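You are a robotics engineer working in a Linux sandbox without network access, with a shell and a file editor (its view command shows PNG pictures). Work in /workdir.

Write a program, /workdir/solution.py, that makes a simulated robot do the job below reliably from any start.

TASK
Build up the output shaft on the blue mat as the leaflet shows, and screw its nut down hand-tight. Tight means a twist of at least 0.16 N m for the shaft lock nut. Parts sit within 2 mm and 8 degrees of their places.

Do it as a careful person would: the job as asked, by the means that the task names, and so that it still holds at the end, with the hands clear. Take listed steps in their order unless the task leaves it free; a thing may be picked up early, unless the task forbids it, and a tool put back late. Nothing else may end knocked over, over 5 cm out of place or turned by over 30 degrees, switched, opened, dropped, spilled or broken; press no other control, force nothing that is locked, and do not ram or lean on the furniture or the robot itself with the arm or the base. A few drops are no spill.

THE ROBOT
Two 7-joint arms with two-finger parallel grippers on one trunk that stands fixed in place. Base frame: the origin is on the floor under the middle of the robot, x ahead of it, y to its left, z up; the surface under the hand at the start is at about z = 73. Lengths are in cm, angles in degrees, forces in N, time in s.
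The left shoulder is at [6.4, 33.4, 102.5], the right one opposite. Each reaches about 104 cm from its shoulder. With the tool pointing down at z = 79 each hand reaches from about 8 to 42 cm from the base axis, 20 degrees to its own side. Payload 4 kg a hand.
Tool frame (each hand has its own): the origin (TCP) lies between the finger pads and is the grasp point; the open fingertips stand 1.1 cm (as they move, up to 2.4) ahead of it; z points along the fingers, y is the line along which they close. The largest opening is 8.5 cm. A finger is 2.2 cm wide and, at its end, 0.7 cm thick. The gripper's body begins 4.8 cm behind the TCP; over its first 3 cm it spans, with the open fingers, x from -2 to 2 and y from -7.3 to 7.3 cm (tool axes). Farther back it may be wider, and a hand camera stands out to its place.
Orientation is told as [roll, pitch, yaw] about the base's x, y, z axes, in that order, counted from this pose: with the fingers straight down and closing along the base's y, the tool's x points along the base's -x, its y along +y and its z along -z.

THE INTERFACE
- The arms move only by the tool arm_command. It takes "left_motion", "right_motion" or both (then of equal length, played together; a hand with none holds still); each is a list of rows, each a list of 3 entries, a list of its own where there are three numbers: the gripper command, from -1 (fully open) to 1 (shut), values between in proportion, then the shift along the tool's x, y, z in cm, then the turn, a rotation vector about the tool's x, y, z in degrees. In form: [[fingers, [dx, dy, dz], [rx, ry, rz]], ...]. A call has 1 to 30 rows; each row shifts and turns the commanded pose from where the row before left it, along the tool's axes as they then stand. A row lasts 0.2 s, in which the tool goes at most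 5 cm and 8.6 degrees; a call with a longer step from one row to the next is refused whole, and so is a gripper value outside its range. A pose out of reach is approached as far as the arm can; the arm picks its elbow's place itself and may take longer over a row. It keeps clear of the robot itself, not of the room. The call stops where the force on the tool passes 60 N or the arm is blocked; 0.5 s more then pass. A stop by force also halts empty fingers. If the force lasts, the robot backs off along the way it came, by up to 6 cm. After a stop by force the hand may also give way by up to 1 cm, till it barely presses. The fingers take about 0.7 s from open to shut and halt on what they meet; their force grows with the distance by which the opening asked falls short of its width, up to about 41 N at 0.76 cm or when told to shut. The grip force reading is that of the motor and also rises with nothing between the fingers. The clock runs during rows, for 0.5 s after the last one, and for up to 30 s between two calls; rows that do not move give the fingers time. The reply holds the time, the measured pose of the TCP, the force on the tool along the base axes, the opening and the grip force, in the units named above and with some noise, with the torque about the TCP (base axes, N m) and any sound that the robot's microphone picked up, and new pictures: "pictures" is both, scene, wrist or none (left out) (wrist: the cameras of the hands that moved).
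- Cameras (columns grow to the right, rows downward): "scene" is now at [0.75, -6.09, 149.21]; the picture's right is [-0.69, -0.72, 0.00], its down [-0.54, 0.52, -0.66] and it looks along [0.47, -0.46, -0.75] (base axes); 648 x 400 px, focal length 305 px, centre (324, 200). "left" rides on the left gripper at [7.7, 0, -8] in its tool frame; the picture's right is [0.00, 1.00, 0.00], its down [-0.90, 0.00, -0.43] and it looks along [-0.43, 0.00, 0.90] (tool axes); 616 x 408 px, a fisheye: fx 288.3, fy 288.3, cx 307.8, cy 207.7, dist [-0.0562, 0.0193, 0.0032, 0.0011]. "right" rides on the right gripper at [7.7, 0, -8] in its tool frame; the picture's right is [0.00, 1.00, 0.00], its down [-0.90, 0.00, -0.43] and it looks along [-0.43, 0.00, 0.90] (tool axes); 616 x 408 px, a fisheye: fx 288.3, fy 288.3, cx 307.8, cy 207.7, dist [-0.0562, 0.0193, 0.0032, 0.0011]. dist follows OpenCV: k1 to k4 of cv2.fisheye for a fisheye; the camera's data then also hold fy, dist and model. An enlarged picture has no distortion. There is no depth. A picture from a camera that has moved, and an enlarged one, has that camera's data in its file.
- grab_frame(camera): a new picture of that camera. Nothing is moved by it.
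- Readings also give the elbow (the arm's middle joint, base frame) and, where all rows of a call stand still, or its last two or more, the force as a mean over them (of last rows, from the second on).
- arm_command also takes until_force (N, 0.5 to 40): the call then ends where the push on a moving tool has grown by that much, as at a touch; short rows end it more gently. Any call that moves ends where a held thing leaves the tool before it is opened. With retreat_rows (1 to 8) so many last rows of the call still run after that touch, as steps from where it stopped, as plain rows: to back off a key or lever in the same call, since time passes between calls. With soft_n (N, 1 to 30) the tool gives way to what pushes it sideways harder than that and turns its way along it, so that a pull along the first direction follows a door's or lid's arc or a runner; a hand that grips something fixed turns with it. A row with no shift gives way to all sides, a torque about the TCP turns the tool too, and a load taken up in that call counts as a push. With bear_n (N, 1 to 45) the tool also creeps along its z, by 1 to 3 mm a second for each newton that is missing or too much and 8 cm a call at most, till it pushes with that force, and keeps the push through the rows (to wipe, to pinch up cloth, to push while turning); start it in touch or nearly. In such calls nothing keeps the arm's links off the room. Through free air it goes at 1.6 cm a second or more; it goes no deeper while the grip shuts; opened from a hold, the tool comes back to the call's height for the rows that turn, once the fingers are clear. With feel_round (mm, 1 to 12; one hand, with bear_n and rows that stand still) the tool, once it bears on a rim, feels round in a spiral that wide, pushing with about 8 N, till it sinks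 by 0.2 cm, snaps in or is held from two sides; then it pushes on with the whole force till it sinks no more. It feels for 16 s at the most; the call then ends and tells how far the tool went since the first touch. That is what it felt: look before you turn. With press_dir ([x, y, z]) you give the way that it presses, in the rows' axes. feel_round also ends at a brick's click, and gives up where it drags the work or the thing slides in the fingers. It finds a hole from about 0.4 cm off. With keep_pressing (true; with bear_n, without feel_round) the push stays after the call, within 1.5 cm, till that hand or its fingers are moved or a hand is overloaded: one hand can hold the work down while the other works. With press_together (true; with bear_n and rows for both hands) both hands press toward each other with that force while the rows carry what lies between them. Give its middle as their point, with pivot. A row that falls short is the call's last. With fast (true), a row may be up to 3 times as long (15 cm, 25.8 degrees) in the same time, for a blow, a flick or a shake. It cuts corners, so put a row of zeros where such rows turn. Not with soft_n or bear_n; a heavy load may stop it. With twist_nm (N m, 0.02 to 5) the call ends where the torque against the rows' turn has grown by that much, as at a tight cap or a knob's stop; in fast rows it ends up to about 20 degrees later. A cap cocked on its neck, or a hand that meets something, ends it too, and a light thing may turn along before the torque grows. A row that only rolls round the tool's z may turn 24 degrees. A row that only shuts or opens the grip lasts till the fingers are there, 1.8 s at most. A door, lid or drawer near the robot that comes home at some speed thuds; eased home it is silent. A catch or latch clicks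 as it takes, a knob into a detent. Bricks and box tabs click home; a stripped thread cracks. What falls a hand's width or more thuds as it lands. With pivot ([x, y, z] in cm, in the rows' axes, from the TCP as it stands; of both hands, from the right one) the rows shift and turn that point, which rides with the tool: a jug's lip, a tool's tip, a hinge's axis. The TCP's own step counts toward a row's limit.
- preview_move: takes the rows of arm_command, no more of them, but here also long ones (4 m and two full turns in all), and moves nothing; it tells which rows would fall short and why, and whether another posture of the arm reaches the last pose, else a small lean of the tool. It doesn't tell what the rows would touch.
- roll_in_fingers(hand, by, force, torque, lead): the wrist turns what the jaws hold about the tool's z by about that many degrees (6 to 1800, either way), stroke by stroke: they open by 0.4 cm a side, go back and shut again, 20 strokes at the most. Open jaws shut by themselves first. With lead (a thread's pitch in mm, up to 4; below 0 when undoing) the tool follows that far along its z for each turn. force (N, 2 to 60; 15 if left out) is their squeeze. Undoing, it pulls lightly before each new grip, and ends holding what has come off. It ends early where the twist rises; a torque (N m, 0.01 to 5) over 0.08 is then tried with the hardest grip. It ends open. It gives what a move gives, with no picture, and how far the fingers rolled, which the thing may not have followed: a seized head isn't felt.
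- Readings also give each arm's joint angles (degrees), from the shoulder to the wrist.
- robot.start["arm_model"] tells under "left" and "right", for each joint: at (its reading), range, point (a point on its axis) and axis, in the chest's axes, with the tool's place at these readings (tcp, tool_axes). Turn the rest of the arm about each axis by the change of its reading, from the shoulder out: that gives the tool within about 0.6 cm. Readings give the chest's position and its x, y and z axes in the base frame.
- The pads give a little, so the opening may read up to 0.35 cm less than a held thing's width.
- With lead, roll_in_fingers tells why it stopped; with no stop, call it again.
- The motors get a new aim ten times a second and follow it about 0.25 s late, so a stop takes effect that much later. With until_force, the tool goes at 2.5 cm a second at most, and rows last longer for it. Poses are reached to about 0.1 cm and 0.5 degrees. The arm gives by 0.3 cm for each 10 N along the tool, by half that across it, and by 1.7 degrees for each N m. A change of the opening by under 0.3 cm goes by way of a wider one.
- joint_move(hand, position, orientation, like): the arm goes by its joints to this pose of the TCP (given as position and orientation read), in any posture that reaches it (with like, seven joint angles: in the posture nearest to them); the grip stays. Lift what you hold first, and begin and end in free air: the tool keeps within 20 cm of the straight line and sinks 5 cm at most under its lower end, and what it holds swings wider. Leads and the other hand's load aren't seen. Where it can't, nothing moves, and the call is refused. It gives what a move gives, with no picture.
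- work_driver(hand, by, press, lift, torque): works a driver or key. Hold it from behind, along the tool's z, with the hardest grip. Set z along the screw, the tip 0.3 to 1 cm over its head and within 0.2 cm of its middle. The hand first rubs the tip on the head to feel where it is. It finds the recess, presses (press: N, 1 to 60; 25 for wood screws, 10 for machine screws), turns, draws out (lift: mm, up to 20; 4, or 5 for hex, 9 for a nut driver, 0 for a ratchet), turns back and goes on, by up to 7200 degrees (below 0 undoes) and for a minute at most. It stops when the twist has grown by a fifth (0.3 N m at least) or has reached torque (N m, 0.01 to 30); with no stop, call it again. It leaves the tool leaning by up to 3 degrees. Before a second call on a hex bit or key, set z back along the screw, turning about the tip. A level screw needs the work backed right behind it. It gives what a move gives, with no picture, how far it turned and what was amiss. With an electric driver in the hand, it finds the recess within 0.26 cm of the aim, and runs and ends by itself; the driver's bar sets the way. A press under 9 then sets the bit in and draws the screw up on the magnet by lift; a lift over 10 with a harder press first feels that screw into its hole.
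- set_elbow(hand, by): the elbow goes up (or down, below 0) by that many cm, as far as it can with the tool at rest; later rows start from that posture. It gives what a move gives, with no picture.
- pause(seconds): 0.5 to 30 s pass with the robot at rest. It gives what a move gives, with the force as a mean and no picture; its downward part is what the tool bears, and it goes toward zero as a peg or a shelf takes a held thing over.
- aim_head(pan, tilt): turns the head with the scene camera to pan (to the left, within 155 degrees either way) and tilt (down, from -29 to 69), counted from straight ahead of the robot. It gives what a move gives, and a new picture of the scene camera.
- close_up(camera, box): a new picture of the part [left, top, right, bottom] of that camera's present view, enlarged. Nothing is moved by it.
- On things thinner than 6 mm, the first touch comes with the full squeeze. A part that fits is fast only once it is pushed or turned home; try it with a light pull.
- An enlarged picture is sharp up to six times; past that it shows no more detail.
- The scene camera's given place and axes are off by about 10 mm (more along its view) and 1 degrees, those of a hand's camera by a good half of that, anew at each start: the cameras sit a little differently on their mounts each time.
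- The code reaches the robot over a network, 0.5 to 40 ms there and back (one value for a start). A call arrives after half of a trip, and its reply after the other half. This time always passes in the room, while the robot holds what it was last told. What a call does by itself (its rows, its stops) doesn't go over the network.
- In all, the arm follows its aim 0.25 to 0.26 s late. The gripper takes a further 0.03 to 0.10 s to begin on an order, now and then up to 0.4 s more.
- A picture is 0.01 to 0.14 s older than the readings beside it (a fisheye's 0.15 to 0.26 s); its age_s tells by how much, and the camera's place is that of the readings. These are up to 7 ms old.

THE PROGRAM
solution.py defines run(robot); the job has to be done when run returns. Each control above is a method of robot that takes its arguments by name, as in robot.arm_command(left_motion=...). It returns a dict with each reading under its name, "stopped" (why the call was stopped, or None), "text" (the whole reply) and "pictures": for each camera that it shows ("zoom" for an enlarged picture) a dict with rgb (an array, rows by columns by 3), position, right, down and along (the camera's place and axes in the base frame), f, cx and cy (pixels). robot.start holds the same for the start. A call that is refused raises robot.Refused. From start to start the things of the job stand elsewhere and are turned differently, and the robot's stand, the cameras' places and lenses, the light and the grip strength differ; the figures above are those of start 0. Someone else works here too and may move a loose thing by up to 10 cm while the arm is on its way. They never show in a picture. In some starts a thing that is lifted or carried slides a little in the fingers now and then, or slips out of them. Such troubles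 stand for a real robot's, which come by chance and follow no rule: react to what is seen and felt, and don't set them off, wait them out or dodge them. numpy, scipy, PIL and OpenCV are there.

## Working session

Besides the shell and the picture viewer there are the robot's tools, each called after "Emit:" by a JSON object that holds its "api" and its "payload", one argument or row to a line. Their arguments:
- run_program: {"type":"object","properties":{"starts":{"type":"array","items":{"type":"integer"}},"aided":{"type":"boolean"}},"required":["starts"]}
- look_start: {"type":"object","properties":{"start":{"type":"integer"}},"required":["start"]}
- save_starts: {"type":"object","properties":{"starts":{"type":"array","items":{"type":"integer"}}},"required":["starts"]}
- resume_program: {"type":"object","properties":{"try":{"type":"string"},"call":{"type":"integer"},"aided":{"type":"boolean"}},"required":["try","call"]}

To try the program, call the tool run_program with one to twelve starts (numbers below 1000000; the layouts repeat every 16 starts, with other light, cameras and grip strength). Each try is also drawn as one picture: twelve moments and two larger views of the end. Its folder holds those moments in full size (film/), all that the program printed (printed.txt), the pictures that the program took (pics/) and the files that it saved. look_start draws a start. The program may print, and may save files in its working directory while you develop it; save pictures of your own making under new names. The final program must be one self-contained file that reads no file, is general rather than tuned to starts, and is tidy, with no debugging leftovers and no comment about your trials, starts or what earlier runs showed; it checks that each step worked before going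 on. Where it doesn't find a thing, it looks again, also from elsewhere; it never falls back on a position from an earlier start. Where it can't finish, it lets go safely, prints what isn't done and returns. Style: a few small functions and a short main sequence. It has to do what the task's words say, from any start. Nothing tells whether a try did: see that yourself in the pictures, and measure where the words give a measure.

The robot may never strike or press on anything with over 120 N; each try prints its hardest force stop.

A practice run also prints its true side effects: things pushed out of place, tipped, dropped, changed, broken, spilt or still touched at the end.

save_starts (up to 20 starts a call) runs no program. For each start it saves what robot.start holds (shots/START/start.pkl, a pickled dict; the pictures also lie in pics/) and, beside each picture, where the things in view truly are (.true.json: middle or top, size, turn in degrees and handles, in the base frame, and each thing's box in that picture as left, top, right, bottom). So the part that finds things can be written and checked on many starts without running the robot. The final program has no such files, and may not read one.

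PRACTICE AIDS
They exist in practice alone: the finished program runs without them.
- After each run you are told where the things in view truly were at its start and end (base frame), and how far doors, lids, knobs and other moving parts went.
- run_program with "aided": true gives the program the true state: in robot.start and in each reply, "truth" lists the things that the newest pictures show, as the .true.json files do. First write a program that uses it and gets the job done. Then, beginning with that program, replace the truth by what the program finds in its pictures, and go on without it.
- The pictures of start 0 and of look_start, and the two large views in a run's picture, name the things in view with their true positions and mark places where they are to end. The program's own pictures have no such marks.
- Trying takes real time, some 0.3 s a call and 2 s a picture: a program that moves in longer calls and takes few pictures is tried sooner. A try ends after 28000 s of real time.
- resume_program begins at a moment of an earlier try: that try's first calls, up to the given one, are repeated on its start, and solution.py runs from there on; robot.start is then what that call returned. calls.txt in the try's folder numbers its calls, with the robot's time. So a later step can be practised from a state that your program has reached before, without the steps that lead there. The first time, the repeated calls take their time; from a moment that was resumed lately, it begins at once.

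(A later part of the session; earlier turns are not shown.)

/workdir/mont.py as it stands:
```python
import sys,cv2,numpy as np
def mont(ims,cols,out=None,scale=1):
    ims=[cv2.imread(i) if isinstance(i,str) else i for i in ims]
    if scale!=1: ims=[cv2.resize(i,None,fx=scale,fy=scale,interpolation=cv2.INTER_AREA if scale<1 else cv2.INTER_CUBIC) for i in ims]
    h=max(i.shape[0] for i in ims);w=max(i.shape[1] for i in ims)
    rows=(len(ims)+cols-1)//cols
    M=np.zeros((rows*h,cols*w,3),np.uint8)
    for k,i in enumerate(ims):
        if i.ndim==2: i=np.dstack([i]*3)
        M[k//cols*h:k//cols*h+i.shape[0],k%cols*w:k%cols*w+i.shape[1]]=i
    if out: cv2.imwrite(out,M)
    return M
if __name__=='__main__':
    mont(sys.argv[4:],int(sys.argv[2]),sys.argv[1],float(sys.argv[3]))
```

```bash
cd /workdir && cat src/b_vis.py src/c_arm.py
```

```text
# ---------------------------------------------------------------- pictures

class View:
    """A picture with its camera, corrected by how that camera sits on its mount."""

    def __init__(self, picture, mount=np.zeros(6)):
        self.data, self.rgb = picture, picture['rgb']
        axes = np.array([picture['right'], picture['down'], picture['along']]).T
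        self.eye = picture['position'] + axes @ mount[:3]
        self.axes = axes @ Rotation.from_rotvec(mount[3:], degrees=True).as_matrix()

    def pixels(self, points):
        x, y, z = np.moveaxis((points - self.eye) @ self.axes, -1, 0)
        if self.data.get('model') == 'fisheye':
            r = np.hypot(x, y) + 1e-9
            angle = np.arctan2(r, z)
            scale = angle * np.polyval([*self.data['dist'][::-1], 1], angle ** 2) / r
        else:
            scale = 1 / np.maximum(z, 1e-3)
        f = self.data['f']
        return np.stack([self.data['cx'] + f * x * scale, self.data['cy'] + self.data.get('fy', f) * y * scale], -1)

    def shows(self, point, half):
        pixels = self.pixels(point + half * np.array([toward(h) for h in range(0, 360, 45)]))
        return ((pixels > 0) & (pixels < self.rgb.shape[1::-1])).all()

    def plan(self, centre, half, cell):
        """The level plane through the centre as seen from above, and the place of each of its cells."""
        shifts = grid(half, cell)
        points = centre + np.dstack([shifts.real, shifts.imag, np.zeros(shifts.shape)])
        uv = (self.pixels(points) - 0.5).astype(np.float32)
        return cv2.remap(self.rgb, uv[..., 0], uv[..., 1], cv2.INTER_LINEAR).astype(np.float32), points

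    def cells(self, points, centre, half, cell):
        """The columns and rows at which the points show in such a plan."""
        points = self.eye + (points - self.eye) * (centre[2] - self.eye[2]) / (points[..., 2:] - self.eye[2])
        return np.rint((points - centre)[..., :2] / cell).astype(np.int32) + round(half / cell)


def grid(half, cell):
    steps = np.arange(-round(half / cell), round(half / cell) + 1) * cell
    return steps[None] + 1j * steps[:, None]


def disc(diameter):
    return cv2.getStructuringElement(cv2.MORPH_ELLIPSE, (int(diameter) | 1,) * 2)


def outlines(mask):
    return cv2.findContours(mask.astype(np.uint8), cv2.RETR_EXTERNAL, cv2.CHAIN_APPROX_NONE)[0]


def filled(outline, shape):
    return cv2.drawContours(np.zeros(shape[:2], np.uint8), [outline], 0, 1, -1)


def box_round(outline, points):
    """Middle, length, width and the heading of the short sides of the smallest box round an outline."""
    (x, y), (length, width), angle = cv2.minAreaRect(points[outline[:, 0, 1], outline[:, 0, 0], :2].astype(np.float32))
    if length > width:
        angle += 90
    away = np.degrees(np.arctan2(y, x))
    return np.array([x, y, points[0, 0, 2]]), max(length, width), min(length, width), away + wrap(angle - away, 180)


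def find_plate(view):
    """The shaft's yellow base plate with blue all round it: its middle and the heading away from the robot."""
    image, points = view.plan(np.array([40.0, 0.0, TABLE + 1]), 100, 0.25)
    red, green, blue = np.moveaxis(image + 8, 2, 0)
    yellow = (blue < 0.7 * green) & (green < 1.05 * red) & (green > 0.6 * red)
    mat = (blue > 1.25 * red) & (blue > 1.05 * green)
    for outline in outlines(cv2.morphologyEx(yellow.astype(np.uint8), cv2.MORPH_CLOSE, disc(9))):
        middle, length, width, heading = box_round(outline, points)
        if 10.3 < length < 13.3 and 7.8 < width < 10.3:
            inside = filled(cv2.convexHull(outline), image.shape)
            around = cv2.dilate(inside, disc(21)) > cv2.dilate(inside, disc(5))
            if inside.sum() * 0.25 ** 2 > 0.88 * length * width and mat[around].mean() > 0.6:
                return middle, heading
    return None


class MatPlan:
    """The blue mat from above: its area, and which cells of it are covered by things."""
    HALF, CELL = 60, 0.15

    def __init__(self, view, centre):
        self.view, self.centre = view, centre
        image, self.points = view.plan(centre, self.HALF, self.CELL)
        red, green, blue = np.moveaxis(np.log(cv2.GaussianBlur(image, (0, 0), 1) + 5), 2, 0)
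        near = (np.linalg.norm(self.points - centre, axis=2) < 25) & (blue - red > 0.2)
        if near.sum() * self.CELL ** 2 < 200:
            raise Trouble('the blue mat is not in view')
        mat = ((blue - red > 0.5 * np.median((blue - red)[near])) & (blue > np.median(blue[near]) - 0.55)
               & (blue - green > 0.4 * np.median((blue - green)[near]))).astype(np.uint8)
        mat = cv2.morphologyEx(mat, cv2.MORPH_OPEN, disc(0.7 / self.CELL))
        pieces = [o for o in outlines(mat)
                  if cv2.contourArea(o) * self.CELL ** 2 > 30 and (filled(o, mat.shape) & near).any()]
        self.area = cv2.erode(filled(cv2.convexHull(np.vstack(pieces)), mat.shape), disc(0.6 / self.CELL))
        covered = cv2.drawContours(np.zeros_like(mat), outlines(self.area > mat), -1, 1, -1)
        self.covered = cv2.morphologyEx(covered, cv2.MORPH_OPEN, disc(1.1 / self.CELL))

    def plate(self):
        """The middle and heading of the base plate."""
        boxes = [box_round(outline, self.points) for outline in outlines(self.covered)]
        middle, length, width, heading = min(boxes, key=lambda box: np.linalg.norm(box[0] - self.centre))
        if not (10.5 < length < 13.5 and 7.8 < width < 10.5):
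            raise Trouble('the base plate is not in view')
        return middle, heading

    def leaflet(self, heading):
        """The middle of the leaflet's foot, its half width, and the heading in which it leans back."""
        outline = max(outlines(self.covered), key=cv2.contourArea)
        rim = self.points[outline[:, 0, 1], outline[:, 0, 0]] - self.centre
        _, h, back = max(((abs(rim @ toward(h) - back) < 0.3).sum(), h, back)
                         for h in heading + np.arange(-15, 16) for back in np.arange(6, 22, 0.2))
        across = rim[abs(rim @ toward(h) - back) < 0.5] @ toward(h + 90)
        if len(across) == 0 or np.ptp(across) < 30:
            return self.centre + 10 * toward(heading), 30, heading
        return self.centre + back * toward(h) + (across.min() + across.max()) / 2 * toward(h + 90), np.ptp(across) / 2, h

    def strike_out(self, corners):
        """Takes a known convex thing out of the covered cells."""
        cells = self.view.cells(np.array(corners), self.centre, self.HALF, self.CELL)
        cv2.fillConvexPoly(self.covered, cv2.convexHull(cells), 0)

    def biggest(self):
        """The middle of the widest patch that is still covered, or None."""
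        depth = cv2.distanceTransform(self.covered, cv2.DIST_L2, 5) * self.CELL
        return self.points[np.unravel_index(depth.argmax(), depth.shape)] if depth.max() > 0.65 else None


def cylinder(foot, radius, height):
    return [foot + radius * toward(h) + z * UP for h in range(0, 360, 20) for z in (0, height)]


def find_shaft_end(view, guess, reach):
    """The contrast and place of the bright disc inside the shaft's dark chamfer, on the level of the guess."""
    cell = 0.015
    image, points = view.plan(guess, reach + 1, cell)
    grey, r = image.mean(2), abs(grid(0.9, cell))
    near = np.linalg.norm(points - guess, axis=2) < reach
    best = -1, None
    for radius in (0.62, 0.64, 0.66, 0.68, 0.70):
        inner, outer = (r > radius - 0.1) & (r <= radius), (r > radius) & (r < radius + 0.08)
        contrast = cv2.filter2D(grey, -1, inner / inner.sum() - outer / outer.sum()) * near
        if contrast.max() > best[0]:
            best = contrast.max(), points[np.unravel_index(contrast.argmax(), contrast.shape)]
    return best


def fit_mount(sightings, tip, doubt):
    """The camera's correction and the shaft's end that agree best with (picture, pixel) sightings, and the misses."""
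    def misses(x):
        views = [View(picture, x[:6]) for picture, _ in sightings]
        return np.array([(v.pixels(x[6:]) - pixel) * ((x[6:] - v.eye) @ v.axes[:, 2]) / v.data['f']
                         for v, (_, pixel) in zip(views, sightings)])

    def errors(x):
        return np.r_[misses(x).ravel() / 0.03, x[:6] / 0.6, (x[6:] - tip) / doubt]

    x = least_squares(errors, np.r_[np.zeros(6), tip], loss='soft_l1', f_scale=2).x
    return x[:6], x[6:], np.linalg.norm(misses(x), axis=1)


def edge_field(image, cell):
    """Edge strength, evened out locally, with twice the edge's direction as its phase."""
    smooth = cv2.GaussianBlur(np.sqrt(image), (0, 0), 0.025 / cell)
    slope = (np.gradient(smooth, axis=1) + 1j * np.gradient(smooth, axis=0)) / cell
    power = (abs(slope) ** 2).sum(2)
    return (slope ** 2).sum(2) / (0.5 * power + cv2.GaussianBlur(power, (0, 0), 0.12 / cell) + 8)


class Patch:
    """A close view of one spot, in which round parts are matched by their circles."""
    HALF, CELL = 5.0, 0.025
    ROUND = np.exp(2j * np.pi * np.arange(72) / 72)

    def __init__(self, view, centre):
        self.view, self.centre = view, centre
        self.image, _ = view.plan(centre, self.HALF, self.CELL)
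        self.edges = edge_field(self.image, self.CELL)

    def circle(self, field, feet, radius, height, axes=np.eye(3)):
        rim = np.c_[radius * self.ROUND.real, radius * self.ROUND.imag, np.full(len(self.ROUND), height)]
        cells = self.view.cells(feet[..., None, :] + rim @ axes.T, self.centre, self.HALF, self.CELL)
        cells = np.clip(cells, 0, len(field) - 1)
        return field[cells[..., 1], cells[..., 0]]

    def rim_edges(self, feet, radius, height, axes=np.eye(3)):
        return (self.circle(self.edges, feet, radius, height, axes) / self.ROUND ** 2).real

    def gain(self, kind, feet, axes=np.eye(3)):
        """How much of the edges is explained by such a part with the middle of its underside at each of the feet."""
        return sum(strength * (2 * self.rim_edges(feet, radius, height, axes).mean(-1) - strength)
                   for radius, height, strength in kind.circles)

    def place(self, kind, guess, reach, axes=np.eye(3)):
        """The best place for such a part within reach of the guess, and its gain there."""
        for half, step in ((reach, 0.08), (0.08, 0.016)):
            shifts = grid(half, step).ravel()
            shifts = shifts[abs(shifts) <= half]
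            feet = guess + np.c_[shifts.real, shifts.imag, np.zeros(len(shifts))]
            gains = self.gain(kind, feet, axes)
            guess = feet[gains.argmax()]
        return guess, gains.max()

    def warmth(self, kind, foot):
        """How much more red than blue the part's top is, with the mat taken as the measure of the light."""
        (inner, _, _), (outer, height, _) = kind.circles[-2:]
        top = np.median(self.circle(self.image, foot, (inner + outer) / 2, height), 0) + 5
        around = self.image[::8, ::8].reshape(-1, 3) + 5
        warmths = np.log(around[:, 0] / around[:, 2])
        return np.log(top[0] / top[2]) - np.percentile(warmths, 25) - 0.55

    def phase(self, kind, foot, axes=np.eye(3)):
        """The heading of a spline groove, or of a flat of the nut."""
        inner, outer = (self.rim_edges(foot, radius, kind.height, axes) for radius in kind.sixfold)
        return np.degrees(np.angle(((inner - outer) * self.ROUND ** 6).sum())) / 6


def convincing(kind, gain):
    return gain > 0.3 * sum(strength ** 2 for _, _, strength in kind.circles)


class Spot:
    """Something that lies on the mat, with how well and where each kind of part would fit it."""

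    def __init__(self, view, guess, reach):
        self.patch = Patch(view, guess + UP)
        self.feet, self.scores = {}, {}
        for kind in KINDS:
            self.feet[kind], gain = self.patch.place(kind, guess, reach)
            self.scores[kind] = gain - 1.5 * (self.patch.warmth(kind, self.feet[kind]) - kind.warmth) ** 2
        self.kind = max(KINDS, key=self.scores.get)

    @property
    def foot(self):
        return self.feet[self.kind]

    def could_be(self, kind):
        return convincing(kind, self.scores[kind])


# ---------------------------------------------------------------- arms

class Arm:
    SWIVELS = np.radians(np.arange(-70, 71, 10.0))[:, None]

    def __init__(self, robot, side):
        self.robot, self.side = robot, side
        self.sign = 1 if side == 'right' else -1
        self.shoulder = np.array(robot.start['chest position']) + [6.0, -33.0 * self.sign, 0.0]
        self.reply = robot.start
        self.p, self.R = self.measured()
        self.gap = 8.5
        self.parked = False
        self.mount = np.zeros(6)   # correction of the camera's place and axes
        self.calibrated = False
        self.last_frame = None

    def read(self, name):
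        return np.array(self.reply[f'{self.side}_{name}'])

    def measured(self):
        R = Rotation.from_euler('xyz', self.read('orientation'), degrees=True).as_matrix()
        return self.read('position'), R @ np.diag([-1.0, 1.0, -1.0])

    def postures(self, p, R):
        """Joint angles and elbow places for a range of elbow swivels, or None out of reach."""
        wrist = p - HAND * R[:, 2]
        span = np.linalg.norm(wrist - self.shoulder)
        if not 24 < span < UPPER_ARM + FOREARM - 1:
            return None
        line = (wrist - self.shoulder) / span
        high = (UP - line * line[2]) / np.hypot(line[0], line[1])
        along = (UPPER_ARM ** 2 - FOREARM ** 2 + span ** 2) / (2 * span)
        out = np.cos(self.SWIVELS) * high + np.sin(self.SWIVELS) * np.cross(line, high)
        elbow = self.shoulder + along * line + np.sqrt(UPPER_ARM ** 2 - along ** 2) * out
        upper, fore = (elbow - self.shoulder) / UPPER_ARM, (wrist - elbow) / FOREARM
        hinge = np.cross(out, line)
        first = Rotation.from_matrix(np.stack([np.cross(hinge, upper), hinge, upper], -1))
        second = Rotation.from_matrix(np.stack([np.cross(hinge, fore), hinge, fore], -1))
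        last = second.inv() * Rotation.from_matrix(R @ np.diag([-1.0, -1.0, 1.0]))
        q = np.c_[first.as_euler('ZYZ'), np.arccos((upper * fore).sum(1)), last.as_euler('ZYZ')]
        s = self.sign
        return np.degrees(q) * [s, 1, -s, 1, -s, 1, -s], elbow

    def posture(self, poses):
        """The joint angles at the first pose from which all the poses are easiest, and that ease in degrees."""
        found = [self.postures(p, R) for p, R in poses]
        if any(f is None for f in found):
            return None, -99
        q, elbow = (np.array(part) for part in zip(*found))
        room = np.min([(JOINT_LIMITS - abs(q)).min(2), q[..., 3] - 12, q[..., 5] - 10, 2 * (elbow[..., 2] - 108)], 0)
        room = np.minimum(room.min(0), 30) - 99 * (abs(np.diff(q, axis=0))[..., 4:] > 150).any((0, 2))
        best = np.argmax(room - 3 * abs(self.SWIVELS[:, 0]))
        return q[0, best], room[best]

    def follow(self, poses, **options):
        """Goes through the poses, a row for each. Returns why it stopped early, if it did."""
        grip, rows = float(np.clip(1 - 2 * self.gap / 8.5, -1, 1)), []
        for p, R in poses:
            spin = Rotation.from_matrix(self.R.T @ R).as_rotvec(degrees=True)
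            rows.append([grip, (self.R.T @ (p - self.p)).round(5).tolist(), spin.round(5).tolist()])
            self.p, self.R = p, R
        for k in range(0, len(rows), 30):
            self.reply = self.robot.arm_command(**{f'{self.side}_motion': rows[k:k + 30]}, **options)
            if self.reply['stopped']:
                self.p, self.R = self.measured()
                return self.reply['stopped']
        if 'bear_n' in options:
            self.p, self.R = self.measured()
        elif np.linalg.norm(self.measured()[0] - self.p) > 1:
            self.p, self.R = self.measured()
            raise Trouble(f'the {self.side} arm fell short of its aim')
        return None

    def line(self, p, R=None, step=4.5, **options):
        spin = Rotation.from_matrix(self.R.T @ (self.R if R is None else R)).as_rotvec()
        count = int(max(1, np.ceil(np.linalg.norm(p - self.p) / step), np.ceil(np.linalg.norm(spin) / 0.14)))
        return self.follow([(self.p + (p - self.p) * share, self.R @ Rotation.from_rotvec(spin * share).as_matrix())
                            for share in np.arange(1, count + 1) / count], **options)

    def swing(self, p, R, like=None):
        """A move by the joints; over a short way it trims the pose more finely than rows do."""
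        like = self.read('joint angles') if like is None else like
        angles = Rotation.from_matrix(R @ np.diag([-1.0, 1.0, -1.0])).as_euler('xyz', degrees=True)
        self.reply = self.robot.joint_move(hand=self.side, position=p.tolist(), orientation=angles.tolist(),
                                           like=like.tolist())
        self.p, self.R = self.measured() if self.reply['stopped'] else (p, R)

    def travel(self, p, R, like=None):
        """A long move through free air, if need be by way of an easy pose in between."""
        like = self.posture([(p, R)])[0] if like is None else like
        self.parked = False
        try:
            self.swing(p, R, like)
        except self.robot.Refused:
            x, y, _ = (p + self.p) / 2 - self.shoulder
            heading = np.degrees(np.arctan2(y, x))
            via = (at_height(self.shoulder + np.clip(np.hypot(x, y), 45, 62) * toward(heading), TABLE + TRANSIT + 4),
                   tool_axes(heading, 20))
            self.swing(*via, self.posture([via])[0])
            self.swing(p, R, like)
        if self.reply['stopped']:
            raise Trouble(f"the {self.side} arm was stopped: {self.reply['stopped']}")

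    def park(self):
        if not self.parked:
            self.travel(np.array([40, -55 * self.sign, TABLE + 42]), tool_axes(-30 * self.sign, 0))
            self.parked = True

    def grip(self, gap):
        if gap != self.gap:
            self.gap = gap
            self.follow([(self.p, self.R)] * 2)

    def wait(self, seconds=0.5):
        self.reply = self.robot.pause(seconds=seconds)

    def view(self):
        self.wait()
        picture = self.robot.grab_frame(camera=self.side)['pictures'][self.side]
        self.last_frame = picture, *self.measured()
        return View(picture, self.mount)

    def close_view(self, point, half):
        """An enlarged view that reaches about so far round the point."""
        if self.last_frame is None:
            self.view()
        (picture, then_p, then_R), (p, R) = self.last_frame, self.measured()
        frame, point = View(picture, self.mount), then_p + then_R @ R.T @ (point - p)
        size = np.clip(picture['f'] * half / np.linalg.norm(point - frame.eye), 51, 150)
        middle = np.clip(frame.pixels(point), size, np.array(frame.rgb.shape[1::-1]) - size)
        reply = self.robot.close_up(camera=self.side, box=np.r_[middle - size, middle + size].tolist())
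        return View(reply['pictures']['zoom'], self.mount)
```

```bash
cd /workdir && cat src/d_bench.py src/e_work.py src/z_dev.py
```

```text
# ---------------------------------------------------------------- the work place

def gap_over(aside, above):
    """Distance from a solid that reaches down to the table, given how far beside and above it a point is."""
    return np.where(above > 0, np.hypot(np.maximum(aside, 0), above), aside)


class Bench:
    """The two arms and what is known of the place where they work."""

    def __init__(self, robot):
        self.robot = robot
        self.arms = [Arm(robot, 'right'), Arm(robot, 'left')]
        self.steps = list(STEPS)   # those still to do
        self.base = None           # the shaft's axis at the level of the mat
        self.heading = None        # square to the base plate, away from the robot
        self.leaflet = None
        self.sides = None          # how far the mat reaches to the right and left of the shaft
        self.spots = []

    @property
    def tip(self):
        return self.base + SHAFT_HEIGHT * UP

    def raised(self, p):
        return at_height(p, max(p[2], self.base[2] + TRANSIT))

    def call(self, arm):
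        """Makes way for this arm."""
        for other in self.arms:
            if other is not arm:
                other.park()

    def clearance(self, p, R, gap, target=None):
        """The least distance of the hand from other things, on its way down to the target or to the shaft."""
        centres, radii = hand_spheres(p, R, gap)
        offsets, height = centres - self.base, centres[:, 2] - self.base[2]
        ahead, left = offsets @ toward(self.heading), offsets @ toward(self.heading + 90)
        foot, half, facing = self.leaflet
        gaps = [gap_over(np.maximum(abs(ahead) - 4.6, abs(left) - 6), height - 1.3),
                gap_over(np.minimum(left - self.sides[0], self.sides[1] - left) + 3, height - 4),
                np.max([height / 2 - 0.866 * (centres - foot) @ toward(facing), height - 27,
                        abs((centres - foot) @ toward(facing + 90)) - half], 0) - 0.7]
        if target is not None:
            gaps.append(gap_over(np.hypot(ahead, left) - 3.5, height - SHAFT_HEIGHT - 1))
        for spot in self.spots:
            if spot is not target:
                aside = np.linalg.norm((centres - spot.foot)[:, :2], axis=1) - spot.kind.width / 2
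                gaps.append(gap_over(aside, height - spot.kind.height))
        return (np.min(gaps, 0) - radii).min()

    def fixtures(self):
        """The corners of the plate, the shaft with its parts and the leaflet."""
        foot, half, facing = self.leaflet
        stack = self.steps[0][1] + 2
        return ([self.base + a * toward(self.heading) + b * toward(self.heading + 90) + z * UP
                 for a in (-4.9, 4.9) for b in (-6.3, 6.3) for z in (0, 1.3)],
                cylinder(self.base, 3.2, stack), cylinder(self.base, 1.3, SHAFT_HEIGHT + 0.3),
                [foot + a * toward(facing + 90) + b * (0.5 * toward(facing) + 0.866 * UP)
                 for a in (-half - 0.4, half + 0.4) for b in (-0.4, 31)])

    def name_spots(self):
        """Shares out the parts that are still wanted among the spots. Returns the kinds that are found."""
        wanted = [kind for kind, _ in self.steps]
        if not self.spots:
            return []
        scores = np.array([[spot.scores[kind] * spot.could_be(kind) for kind in wanted] for spot in self.spots])
        pairs = [(i, j) for i, j in zip(*linear_sum_assignment(scores, maximize=True)) if scores[i, j] > 0]
        for i, j in pairs:
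            self.spots[i].kind = wanted[j]
        return [wanted[j] for _, j in pairs]


def viewpoints(bench, shifts):
    """(arm, p, R) for looking down on the mat from these shifts ahead and to the left, where an arm reaches them."""
    for ahead, left in shifts:
        eye = bench.base + ahead * toward(bench.heading) + left * toward(bench.heading + 90) + 46 * UP
        poses = [(eye - R @ CAMERA, R) for R in (tool_axes(bench.heading, 12), tool_axes(bench.heading, 25))]
        yield from [(arm, *pose) for pose in poses for arm in bench.arms if arm.posture([pose])[1] > 5][:1]


def look_down(bench, arm, p, R):
    bench.call(arm)
    arm.travel(p, R)
    arm.grip(8.5)
    return MatPlan(arm.view(), bench.base + 0.5 * UP)


def find_bench(bench):
    """Finds the shaft with the head's camera, then measures the place from above."""
    found = find_plate(View(bench.robot.start['pictures']['scene']))
    for pan, tilt in ((0, 45), (-45, 50), (45, 50), (-20, 35), (20, 35), (-90, 50), (90, 50)):
        if found is None:
            bench.call(None)
            found = find_plate(View(bench.robot.aim_head(pan=pan, tilt=tilt)['pictures']['scene']))
    if found is None:
        raise Trouble('the shaft is nowhere to be seen')
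    bench.base, bench.heading = at_height(found[0], TABLE), found[1]
    for viewpoint in viewpoints(bench, ((0, 0), (-3, 0), (0, 3), (0, -3), (3, 0))):
        try:
            plan = look_down(bench, *viewpoint)
            middle, bench.heading = plan.plate()
        except Trouble as trouble:
            print(f'{trouble}: looking from elsewhere')
            continue
        bench.base = at_height(middle, TABLE)
        bench.leaflet = plan.leaflet(bench.heading)
        across = (plan.points[plan.area > 0] - bench.base) @ toward(bench.heading + 90)
        bench.sides = across.min(), across.max()
        return
    raise Trouble('the base plate cannot be measured')


def spots_in(bench, arm, plan):
    """Takes a closer look at each loose thing in the plan."""
    views, spots = [], []
    for corners in bench.fixtures():
        plan.strike_out(corners)
    while (middle := plan.biggest()) is not None:
        view = next((v for v in views if v.shows(middle, 4.2)), None)
        if view is None:
            view = arm.close_view(middle, 5)
            views.append(view)
        spot = Spot(view, at_height(middle, bench.base[2]), 2)
        plan.strike_out(cylinder(middle, 1.2, 0))
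        if spot.could_be(spot.kind):
            plan.strike_out(cylinder(spot.foot, spot.kind.width / 2 + 0.4, spot.kind.height))
            spots.append(spot)
    return spots


def survey(bench):
    """Finds the loose parts afresh, from further viewpoints as long as some are missing."""
    bench.spots = []
    for arm, p, R in viewpoints(bench, ((0, 0), (0, -24), (0, 24), (-12, 0))):
        calibrate(bench, arm)
        for spot in spots_in(bench, arm, look_down(bench, arm, p, R)):
            twins = [other for other in bench.spots if np.linalg.norm(other.foot - spot.foot) < 2]
            if all(max(spot.scores.values()) > max(twin.scores.values()) for twin in twins):
                bench.spots = [other for other in bench.spots if other not in twins] + [spot]
        if len(bench.name_spots()) == len(bench.steps):
            return


def shaft_headings(bench, arm, kind, seat, headings):
    """(ease, heading, posture) for those headings in which the arm can bring the part down the shaft."""
    options = []
    for heading in headings:
        turns = range(0, STROKE + 1, 30) if kind is NUT else [0]
        poses = [grip_pose(kind, bench.base + seat * UP, heading - turn) for turn in turns]
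        posture, room = arm.posture([(bench.raised(poses[0][0]), poses[0][1])] + poses)
        if room > 4 and all(bench.clearance(*pose, kind.width + 1.5) > 0.5 for pose in poses):
            options.append((min(room, 22), heading, posture))
    return options


def feel_shaft(arm, tip):
    """The height of the shaft's end, by a light touch with the shut fingers."""
    arm.grip(0)
    arm.line(tip + 1.5 * UP - arm.R @ finger_corner(0))
    touched = arm.line(arm.p - 4 * UP, step=0.15, until_force=3)
    p, R = arm.measured()
    arm.line(arm.p + 3 * UP)
    if not touched:
        raise Trouble('the end of the shaft is not where it seemed')
    return (p + R @ finger_corner(0))[2]


def shaft_views(tip, heading):
    R = tool_axes(heading, LEAN)
    return [(tip + up * UP + side * R[:, 1] - R @ finger_corner(3), R) for up, side in ((10, 6), (10, -6), (2, 0))]


def calibrate(bench, arm):
    """Looks at the shaft's end from two sides, for the camera's correction. The first arm also fixes that end."""
    if arm.calibrated:
        return
    bench.call(arm)
    rooms = {h: arm.posture(shaft_views(bench.tip, h))[1] for h in bench.heading + np.arange(-120, 121, 10)}
    easy = [heading for heading, room in rooms.items() if room >= min(15, max(rooms.values()))]
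    first = not any(other.calibrated for other in bench.arms)
    tip, sightings, doubt = bench.tip, [], [2, 2, 0.5] if first else 0.02
    arm.grip(8.5)
    for heading in (easy[0], easy[-1]):
        poses = shaft_views(tip, heading)
        arm.line(bench.raised(arm.p))
        arm.travel(*poses[0], arm.posture(poses)[0])
        for pose in poses:
            arm.line(*pose)
            arm.wait()
            view = arm.close_view(tip, 3)
            contrast, place = find_shaft_end(view, tip, 1.5 if sightings else 2.2)
            if contrast > 40:
                sightings.append((view.data, view.pixels(place)))
                arm.mount, tip, _ = fit_mount(sightings, bench.tip, doubt)
    if len(sightings) < 4:
        raise Trouble('the end of the shaft is hard to see')
    if first:
        tip[2], doubt = feel_shaft(arm, tip), [2, 2, 0.01]
    arm.line(bench.raised(arm.p))
    arm.mount, tip, misses = fit_mount(sightings, tip if first else bench.tip, doubt)
    if np.median(misses) > 0.08:
        raise Trouble('the views of the shaft disagree')
    bench.base, arm.calibrated = tip - SHAFT_HEIGHT * UP, True


# ---------------------------------------------------------------- handling the parts

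class Load:
    """A part in the fingers."""

    def __init__(self, arm, kind, foot):
        p, R = arm.measured()
        self.arm, self.kind, self.home = arm, kind, (arm.p, arm.R, arm.read('joint angles'))
        self.offset = R.T @ (foot - p)   # of the middle of its underside, in tool axes
        self.phase = 0.0                 # of its grooves or flats, from the tool's heading

    def foot(self):
        p, R = self.arm.measured()
        return p + R @ self.offset

    def pose(self, foot, heading):
        R = tool_axes(heading, self.kind.lean)
        return foot - R @ self.offset, R

    def held(self):
        return self.arm.gap == 0 and abs(self.arm.read('finger_gap') - self.kind.width) < 0.5

    def inspect(self):
        """Looks how the part sits in the fingers now."""
        if not self.held():
            raise Trouble(f'the {self.kind.name} is not in the fingers')
        patch = Patch(self.arm.close_view(self.foot() + self.kind.height * UP, 4.2), self.foot() + UP)
        foot, gain = patch.place(self.kind, self.foot(), 0.9)
        if not convincing(self.kind, gain):
            raise Trouble(f'the {self.kind.name} sits badly in the fingers')
        p, R = self.arm.measured()
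        self.offset = R.T @ (foot - p)
        if self.kind.sixfold:
            self.phase = patch.phase(self.kind, foot) - heading_of(R)

    def lower(self, z, step, force=8):
        return self.arm.line(self.arm.p + (z - self.foot()[2]) * UP, step=step, until_force=force)


def opening(kind):
    return kind.width + 1.2


def spline_headings(bench, phase):
    """The tool headings that bring grooves of this phase in the hand into line with the shaft's splines."""
    return bench.heading + 90 - phase + np.arange(0, 360, 60)


def plan_pick(bench, kind):
    """The spot, arm, heading and posture that give the most room for taking such a part to the shaft."""
    options = []
    for arm, spot in ((arm, spot) for arm in bench.arms for spot in bench.spots if spot.kind is kind):
        at_shaft = shaft_headings(bench, arm, kind, bench.steps[0][1], range(0, 360, 5))
        phase = spot.patch.phase(kind, spot.foot) if kind.sixfold else 0
        for heading in phase + np.arange(30, 390, 60) if kind is NUT else range(0, 360, 10):
            p, R = grip_pose(kind, spot.foot, heading)
            posture, room = arm.posture([(bench.raised(p), R), (p, R)])
            eases = [ease for ease, there, _ in at_shaft if kind.sixfold is not GROOVES
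                     or abs(wrap(spline_headings(bench, phase - heading) - there)).min() < 3]
            clear = bench.clearance(p, R, opening(kind), spot)
            if room > 3 and clear > 0 and eases:
                effort = 6 * arm.parked + 4 * (not arm.calibrated) + abs(posture - arm.read('joint angles')).max() / 50
                options.append((10 * min(clear, 1.5) + min(room, max(eases), 20) - effort, spot, arm, heading, posture))
    if not options:
        raise Trouble(f'the {kind.name} cannot be reached')
    return max(options, key=lambda option: option[0])[1:]


def hover(bench, arm, spot, heading):
    """Comes close over the part and finds it afresh from there. Returns it, with the heading to grip it in."""
    kind = spot.kind
    arm.gap = opening(kind)
    for _ in range(3):
        p, R = grip_pose(kind, spot.foot, heading)
        arm.line(p + 4 * UP, R)
        arm.swing(p + 4 * UP, R)
        seen = Spot(arm.close_view(spot.foot + UP, 4.7), at_height(spot.foot, bench.base[2]), 1.5)
        bench.spots[bench.spots.index(spot)] = seen
        if not seen.could_be(seen.kind):
            raise Trouble(f'the {kind.name} is no longer where it was')
        if seen.scores[kind] < seen.scores[seen.kind] - 0.4:
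            seen.scores[kind] = 0
            return seen, heading
        seen.kind = kind
        if kind is NUT:
            heading += wrap(seen.patch.phase(kind, seen.foot) + 30 - heading, 60)
        shift, spot = np.linalg.norm(seen.foot - spot.foot), seen
        if bench.clearance(*grip_pose(kind, spot.foot, heading), opening(kind), spot) < -0.2:
            raise Trouble(f'there is no room beside the {kind.name}')
        if shift < 0.6:
            return spot, heading
    raise Trouble(f'the {kind.name} does not keep still')


def approach(bench, kind):
    """Brings a hand over a part that proves from close by to be of this kind."""
    for _ in range(3):
        if kind not in bench.name_spots():
            survey(bench)
        if kind not in bench.name_spots():
            break
        spot, arm, heading, posture = plan_pick(bench, kind)
        calibrate(bench, arm)
        bench.call(arm)
        p, R = grip_pose(kind, spot.foot, heading)
        arm.travel(bench.raised(p), R, posture)
        spot, heading = hover(bench, arm, spot, heading)
        if spot.kind is kind:
            return arm, spot, heading
        arm.line(bench.raised(arm.p))
    raise Trouble(f'the {kind.name} is nowhere to be seen')


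def pick(bench, kind):
    """Takes such a part from the mat."""
    arm, spot, heading = approach(bench, kind)
    p, R = grip_pose(kind, spot.foot, heading)
    arm.line(p + 3 * UP, R)
    if arm.line(p + 0.15 * UP, step=0.5, until_force=6):
        raise Trouble(f'the fingers met something beside the {kind.name}')
    arm.swing(p, R)
    arm.grip(0)
    bench.spots.remove(spot)
    return Load(arm, kind, spot.foot)


def carry(bench, load, seat):
    """Brings the part just over the shaft's end, with its grooves in line with the splines."""
    arm, kind = load.arm, load.kind
    if not load.held():
        raise Trouble(f'the fingers missed the {kind.name}')
    arm.line(arm.p + 4 * UP, step=2)
    arm.swing(arm.p, arm.R)
    load.inspect()
    arm.line(bench.raised(arm.p))
    headings = spline_headings(bench, load.phase) if kind.sixfold is GROOVES else range(0, 360, 5)
    options = shaft_headings(bench, arm, kind, seat, headings)
    if not options:
        raise Trouble(f'the {kind.name} cannot be brought to the shaft as it is held')
    _, heading, posture = max(options, key=lambda o: o[0] - abs(o[2] - arm.read('joint angles')).max() / 30)
    p, R = load.pose(bench.tip + 0.8 * UP, heading)
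    arm.travel(bench.raised(p), R, posture)
    arm.line(p + 0.7 * UP)
    arm.swing(p, R)
    load.inspect()
    if kind.sixfold is GROOVES:
        heading += wrap(spline_headings(bench, load.phase)[0] - heading, 60)
    arm.swing(*load.pose(bench.tip + 0.5 * UP, heading))


def slide_down(load, z):
    """Lowers the part along the shaft to its seat, feeling round wherever it catches."""
    arm = load.arm
    for _ in range(5):
        if load.foot()[2] < z + 1.5 or not load.lower(z + 1.2, 0.5):
            load.lower(z - 0.5, 0.2)
        if not load.held():
            raise Trouble(f'the {load.kind.name} slipped on the shaft')
        if load.foot()[2] < z + 0.15:
            return
        arm.follow([(arm.p, arm.R)] * 3, bear_n=10, feel_round=2, press_dir=(-UP @ arm.R).tolist())
    raise Trouble(f'the {load.kind.name} does not go down to its seat')


def let_go(bench, arm, kind):
    arm.grip(kind.width + 1.5)
    arm.line(arm.p - 5 * toward(heading_of(arm.R)) + UP)
    arm.line(bench.raised(arm.p))


def turn_about_shaft(bench, load, z, angle, lead, step, **options):
    """Turns the hand about the shaft's axis, clockwise from above, with the nut's underside at first at height z."""
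    start = heading_of(load.arm.R)
    turns = np.linspace(0, angle, int(np.ceil(abs(angle) / step)) + 1)[1:]
    return load.arm.follow([load.pose(at_height(bench.tip, z - lead * turn / 360), start - turn) for turn in turns],
                           **options)


def twist(bench, arm):
    """The clockwise twist that the hand puts on the shaft."""
    arm.wait(1)
    lever = (arm.read('position') - bench.tip) / 100
    return (arm.read('ft_torque') + np.cross(lever, arm.read('wrist_force')))[2]


def screw_down(bench, load, seat):
    """Sets the nut on the thread and turns it, stroke by stroke, until it is tight."""
    arm = load.arm
    load.lower(bench.base[2] + THREAD_START - 0.4, 0.15, force=4)
    z = load.foot()[2]
    if not load.held() or abs(z - bench.base[2] - THREAD_START) > 0.25:
        raise Trouble('the nut does not sit on the thread')
    while z > seat - 0.25:
        start = heading_of(arm.R)
        stopped = turn_about_shaft(bench, load, z, STROKE, LEAD, 8 if z > seat + 0.2 else 2, twist_nm=TWIST)
        turned = wrap(start - heading_of(arm.R))
        z -= LEAD * turned / 360
        if stopped and z < seat + 0.25 and twist(bench, arm) > 0.2:
            return
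        arm.grip(opening(NUT) + 0.2)
        turn_about_shaft(bench, load, z, -60 * round(turned / 60), 0, 8)
        arm.grip(0)
    raise Trouble('the nut does not become tight')


def install(bench, kind, seat):
    load = pick(bench, kind)
    carry(bench, load, seat)
    if kind is NUT:
        screw_down(bench, load, bench.base[2] + seat)
    else:
        slide_down(load, bench.base[2] + seat)
    let_go(bench, load.arm, kind)


def run(robot):
    bench = Bench(robot)
    find_bench(bench)
    survey(bench)
    while bench.steps:
        for attempt in range(3):
            try:
                install(bench, *bench.steps[0])
                break
            except Trouble as trouble:
                print(trouble)
                bench.spots = []
                for arm in bench.arms:
                    if not arm.parked:
                        if arm.gap == 0 and arm.read('finger_gap') > 1:
                            return
                        arm.line(bench.raised(arm.p))
        else:
            return
        bench.steps.pop(0)
    for arm in bench.arms:
        arm.park()


# ======================= development instrumentation
import time as _time, traceback as _tb
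np.set_printoptions(suppress=True, precision=2, linewidth=220)
_S = {'load': None, 'truth': None}
class _Spy:
    def __init__(s, r): s._r = r; s.start = r.start; s.Refused = r.Refused; s.n = 0
    def __getattr__(s, name):
        f = getattr(s._r, name)
        def g(**kw):
            s.n += 1
            r = f(**kw)
            if r.get('truth') is not None and r.get('pictures'): _S['truth'] = r['truth']
            side = kw.get('hand') or ('left' if 'left_motion' in kw else 'right' if 'right_motion' in kw else None)
            if side and f'{side}_position' in r:
                o = {k: v for k, v in kw.items() if k in ('until_force', 'bear_n', 'twist_nm')}
                extra = [l for l in r['text'].split('\n') if ': [' not in l and not l.startswith(('t:', 'left_', 'right_')) and l.strip()]
                print('   #%d %.1f %s %s p %s F %s T %s gap %s q %s %s %s' % (s.n, r['t'], name[:5] + side[0], o or '', r[side + '_position'], r[side + '_wrist_force'], r[side + '_ft_torque'],
                      r[side + '_finger_gap'], np.round(r[side + '_joint angles']).astype(int).tolist(), (r['stopped'] or '')[:110], [e for e in extra if e != r['stopped']] or ''))
            return r
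        return g
def _near(foot, d=3):
    return [(t['name'], t['centre'], t['yaw'], t['tilt']) for t in _S['truth'] or [] if np.linalg.norm(np.array(t['centre']) - foot) < d]
def _after(owner, name, fn):
    f = owner[name] if isinstance(owner, dict) else getattr(owner, name)
    def g(*a, **k):
        r = f(*a, **k); fn(r, *a, **k); return r
    if isinstance(owner, dict): owner[name] = g
    else: setattr(owner, name, g)
_G = globals(); _plan = plan_pick
_after(_G, 'find_bench', lambda r, b: _S.update(b=b) or print('BENCH', b.base, b.heading, b.leaflet, b.sides))
_after(_G, 'survey', lambda r, b: print('SURVEY', len(b.name_spots()), 'of', len(b.steps), *['\n     %s %s %.2f' % (s.kind.name, s.foot, s.scores[s.kind]) for s in b.spots]))
_after(_G, 'find_shaft_end', lambda r, *a: print('  END', r))
_after(_G, 'fit_mount', lambda r, *a: print('  FIT', r))
_after(_G, 'feel_shaft', lambda r, *a: print('  FELT', r))
_after(_G, 'plan_pick', lambda r, b, k: print('PICK', k.name, r[0].foot, r[1].side, r[2], r[3].round(), 'clear %.1f' % b.clearance(*grip_pose(k, r[0].foot, r[2]), opening(k), r[0])))
_after(_G, 'hover', lambda r, b, a, s, h: print('  HOVER', r[0].foot, 'shift', r[0].foot - s.foot, sorted([(round(float(v), 2), k.name[:8]) for k, v in r[0].scores.items()])[-2:], _near(r[0].foot)))
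_after(_G, 'twist', lambda r, b, a: print('  TWIST', r, a.read('ft_torque'), a.read('wrist_force')))
_after(Load, 'lower', lambda r, l, *a, **k: print('  LOWERED', l.foot() - _S['b'].base))
_insp = Load.inspect
def _inspect(l):
    f0 = l.foot()
    try: _insp(l)
    finally: print('  INSPECT', l.foot(), 'shift', l.foot() - f0, 'phase %.1f' % wrap(l.phase + heading_of(l.arm.R), 60), 'mid z %.2f' % (l.foot()[2] + l.kind.height / 2), _near(l.foot()))
Load.inspect = _inspect
_run = run
def run(robot):
    try: _run(_Spy(robot))
    except Exception: print(_tb.format_exc())
```

```bash
cd /workdir && ls; ls runs | tail -20; cat dv.py; cat ed.py; cat src/zz_lift.py; ls runs/021_start3 runs/021_start3/pics | head -40
```

```text
__pycache__
body.py
build.sh
dv.py
ed.py
exp1.py
final.py
kin.py
lib0.py
mont.py
pics
runs
shots
solution.py
src
src_old
start0
t_ba.py
t_cls.py
t_ik.py
t_ik2.py
t_nut.py
t_o.py
t_parts.py
t_plate.py
t_prof.py
t_seg.py
t_sur.py
t_sur2.py
t_tip.py
v
018_start14
018_start4
019_start1
019_start12
019_start14
019_start4
020_start0
020_start1
021_start2
021_start3
021_start6
021_start7
022_start10
022_start11
022_start13
022_start2
022_start6
022_start7
022_start8
022_start9
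exec(open("/workdir/final.py").read())
from lib0 import load
from mont import mont
import glob,pickle,json
np.set_printoptions(suppress=True,precision=3,linewidth=200)
def truth(s):
    th={}
    for f in glob.glob(f'/workdir/shots/{s%16}/pics/*.true.json'):
        for t in json.load(open(f))['things']: th[tuple(t['centre'])]=t
    return list(th.values())
def bgr(im): return np.ascontiguousarray(np.clip(im,0,255)[...,::-1].astype(np.uint8))
def bestview(views,P):
    return min(views,key=lambda v:np.abs(v.pixels(np.array(P))-np.array(v.rgb.shape[1::-1])/2).max())
def kind_of(n): return {'shaft bearing cone':CONE,'grooved shift sleeve':SLEEVE,'wide black distance ring':BLACK,'shaft lock nut':NUT}.get(n) or [k for k in KINDS if k.name==n][0]
def norm(k): return sum(c[2]**2 for c in k.circles)
def sub(f,a,b):
    f='/workdir/src/'+f;s=open(f).read();assert s.count(a)==1,(f,a,s.count(a));open(f,'w').write(s.replace(a,b))
def between(f,a,b,new):
    f='/workdir/src/'+f;s=open(f).read();i=s.index(a);j=s.index(b,i) if b else len(s);open(f,'w').write(s[:i]+new+s[j:])
import pickle
def _kind(n): return {'shaft bearing cone':CONE,'grooved shift sleeve':SLEEVE,'wide black distance ring':BLACK,'shaft lock nut':NUT}.get(n) or next((k for k in KINDS if k.name==n),None)
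class _Fake:
    def __init__(s,t): s.kind=_kind(t['name']);s.foot=at_height(t['centre'],73.);s.patch=s;s.yaw=t['yaw']
    def phase(s,*a): return s.yaw+30*(s.kind is NUT)
def run(robot):
    bench=Bench(robot);find_bench(bench);arm=bench.arms[0];bench.arms[1].calibrated=False
    bench.base=np.array([69.5,-1.97,73]) if bench.base[1]>-20 else np.array([47.73,-50.53,73])
    bench.steps=[(CONE,15)]
    T=robot.grab_frame(camera='right')['truth']
    bench.spots=[_Fake(t) for t in T if _kind(t['name'])];allspots=list(bench.spots);log=[]
    print('heading',bench.heading,len(allspots))
    n=0
    for spot in allspots*2:
        if spot.kind is None or getattr(spot,'gone',0): continue
        kinds=[(s,s.kind) for s in allspots]
        for s in allspots:
            if s is not spot and s.kind is spot.kind: s.kind=s.kind._replace(name='x')
        try: _,arm,h,q=_plan(bench,spot.kind)
        except Trouble: continue
        finally:
            for s,k in kinds: s.kind=k
        kind=spot.kind;bench.call(arm);p,R=grip_pose(kind,spot.foot,h);arm.travel(bench.raised(p),R,q);arm.gap=opening(kind);arm.line(p+3*UP);
        if arm.line(p+.15*UP,step=.5,until_force=6): arm.line(bench.raised(p));continue
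        arm.swing(p,R);arm.grip(0);L=Load(arm,kind,spot.foot);n+=1
        if not L.held(): arm.grip(opening(kind));arm.line(bench.raised(p));continue
        st=arm.line(p+26*UP,step=1.5)
        if not st and L.held():
            v=arm.close_view(L.foot()+kind.height*UP,4.2) if arm.last_frame else None
            r=robot.grab_frame(camera=arm.side) if v is None else None
            t=[t for t in _S['truth'] if _kind(t['name']) is kind and t['centre'][2]>85]
            if t:
                d=R.T@(np.array(t[0]['centre'])-L.foot()-UP*kind.height/2);dz=t[0]['centre'][2]-L.foot()[2]-kind.height/2
                if abs(dz)>.12 or t[0]['tilt']>0: print('SLIDE',n,kind.name,'dz %.2f'%dz,d,'tilt',t[0]['tilt'],'gap',arm.read('finger_gap'))
                if v: log.append((v.data,kind.name,L.foot(),arm.measured(),t[0]))
            st=arm.line(p+1.5*UP,step=3)
            if not st and L.held():
                arm.line(p-.1*UP,step=.3,until_force=5);arm.grip(opening(kind));arm.line(bench.raised(p));continue
        z=arm.measured()[0][2]-p[2];arm.line(bench.raised(p));arm.grip(8.5);arm.view()
        t=min([t for t in _S['truth'] if _kind(t['name']) is kind],key=lambda t:np.linalg.norm(t['centre']-spot.foot),default=None)
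        print('SLIP',n,kind.name,'hand at %.1f'%z,'from',spot.foot,'to',t and (t['centre'],t['tilt'],'moved %.1f'%np.linalg.norm((t['centre']-spot.foot)[:2])))
        spot.gone=1
        if t:
            spot.foot=at_height(t['centre'],73.)
            for s in allspots:
                if np.linalg.norm(s.foot-spot.foot)<7: s.gone=1
    print('LIFTS',n);pickle.dump(log,open('log.pkl','wb'))
class _Quiet(_Spy):
    def __getattr__(s,name):
        f=getattr(s._r,name)
        def g(**kw):
            r=f(**kw)
            if r.get('truth') is not None and r.get('pictures'): _S['truth']=r['truth']
            return r
        return g
_exp=run
def run(robot):
    try: _exp(_Quiet(robot))
    except Exception: print(_tb.format_exc())
runs/021_start3:
calls.txt
film
film.png
pics
printed.txt
solution.py

runs/021_start3/pics:
000_left.json
000_left.png
000_right.json
000_right.png
000_scene.json
000_scene.png
006_right.json
006_right.png
012_zoom.json
012_zoom.png
015_zoom.json
015_zoom.png
019_zoom.json
019_zoom.png
025_zoom.json
025_zoom.png
028_zoom.json
028_zoom.png
032_zoom.json
032_zoom.png
043_right.json
043_right.png
044_zoom.json
044_zoom.png
045_zoom.json
045_zoom.png
046_zoom.json
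046_zoom.png
047_zoom.json
047_zoom.png
048_zoom.json
```

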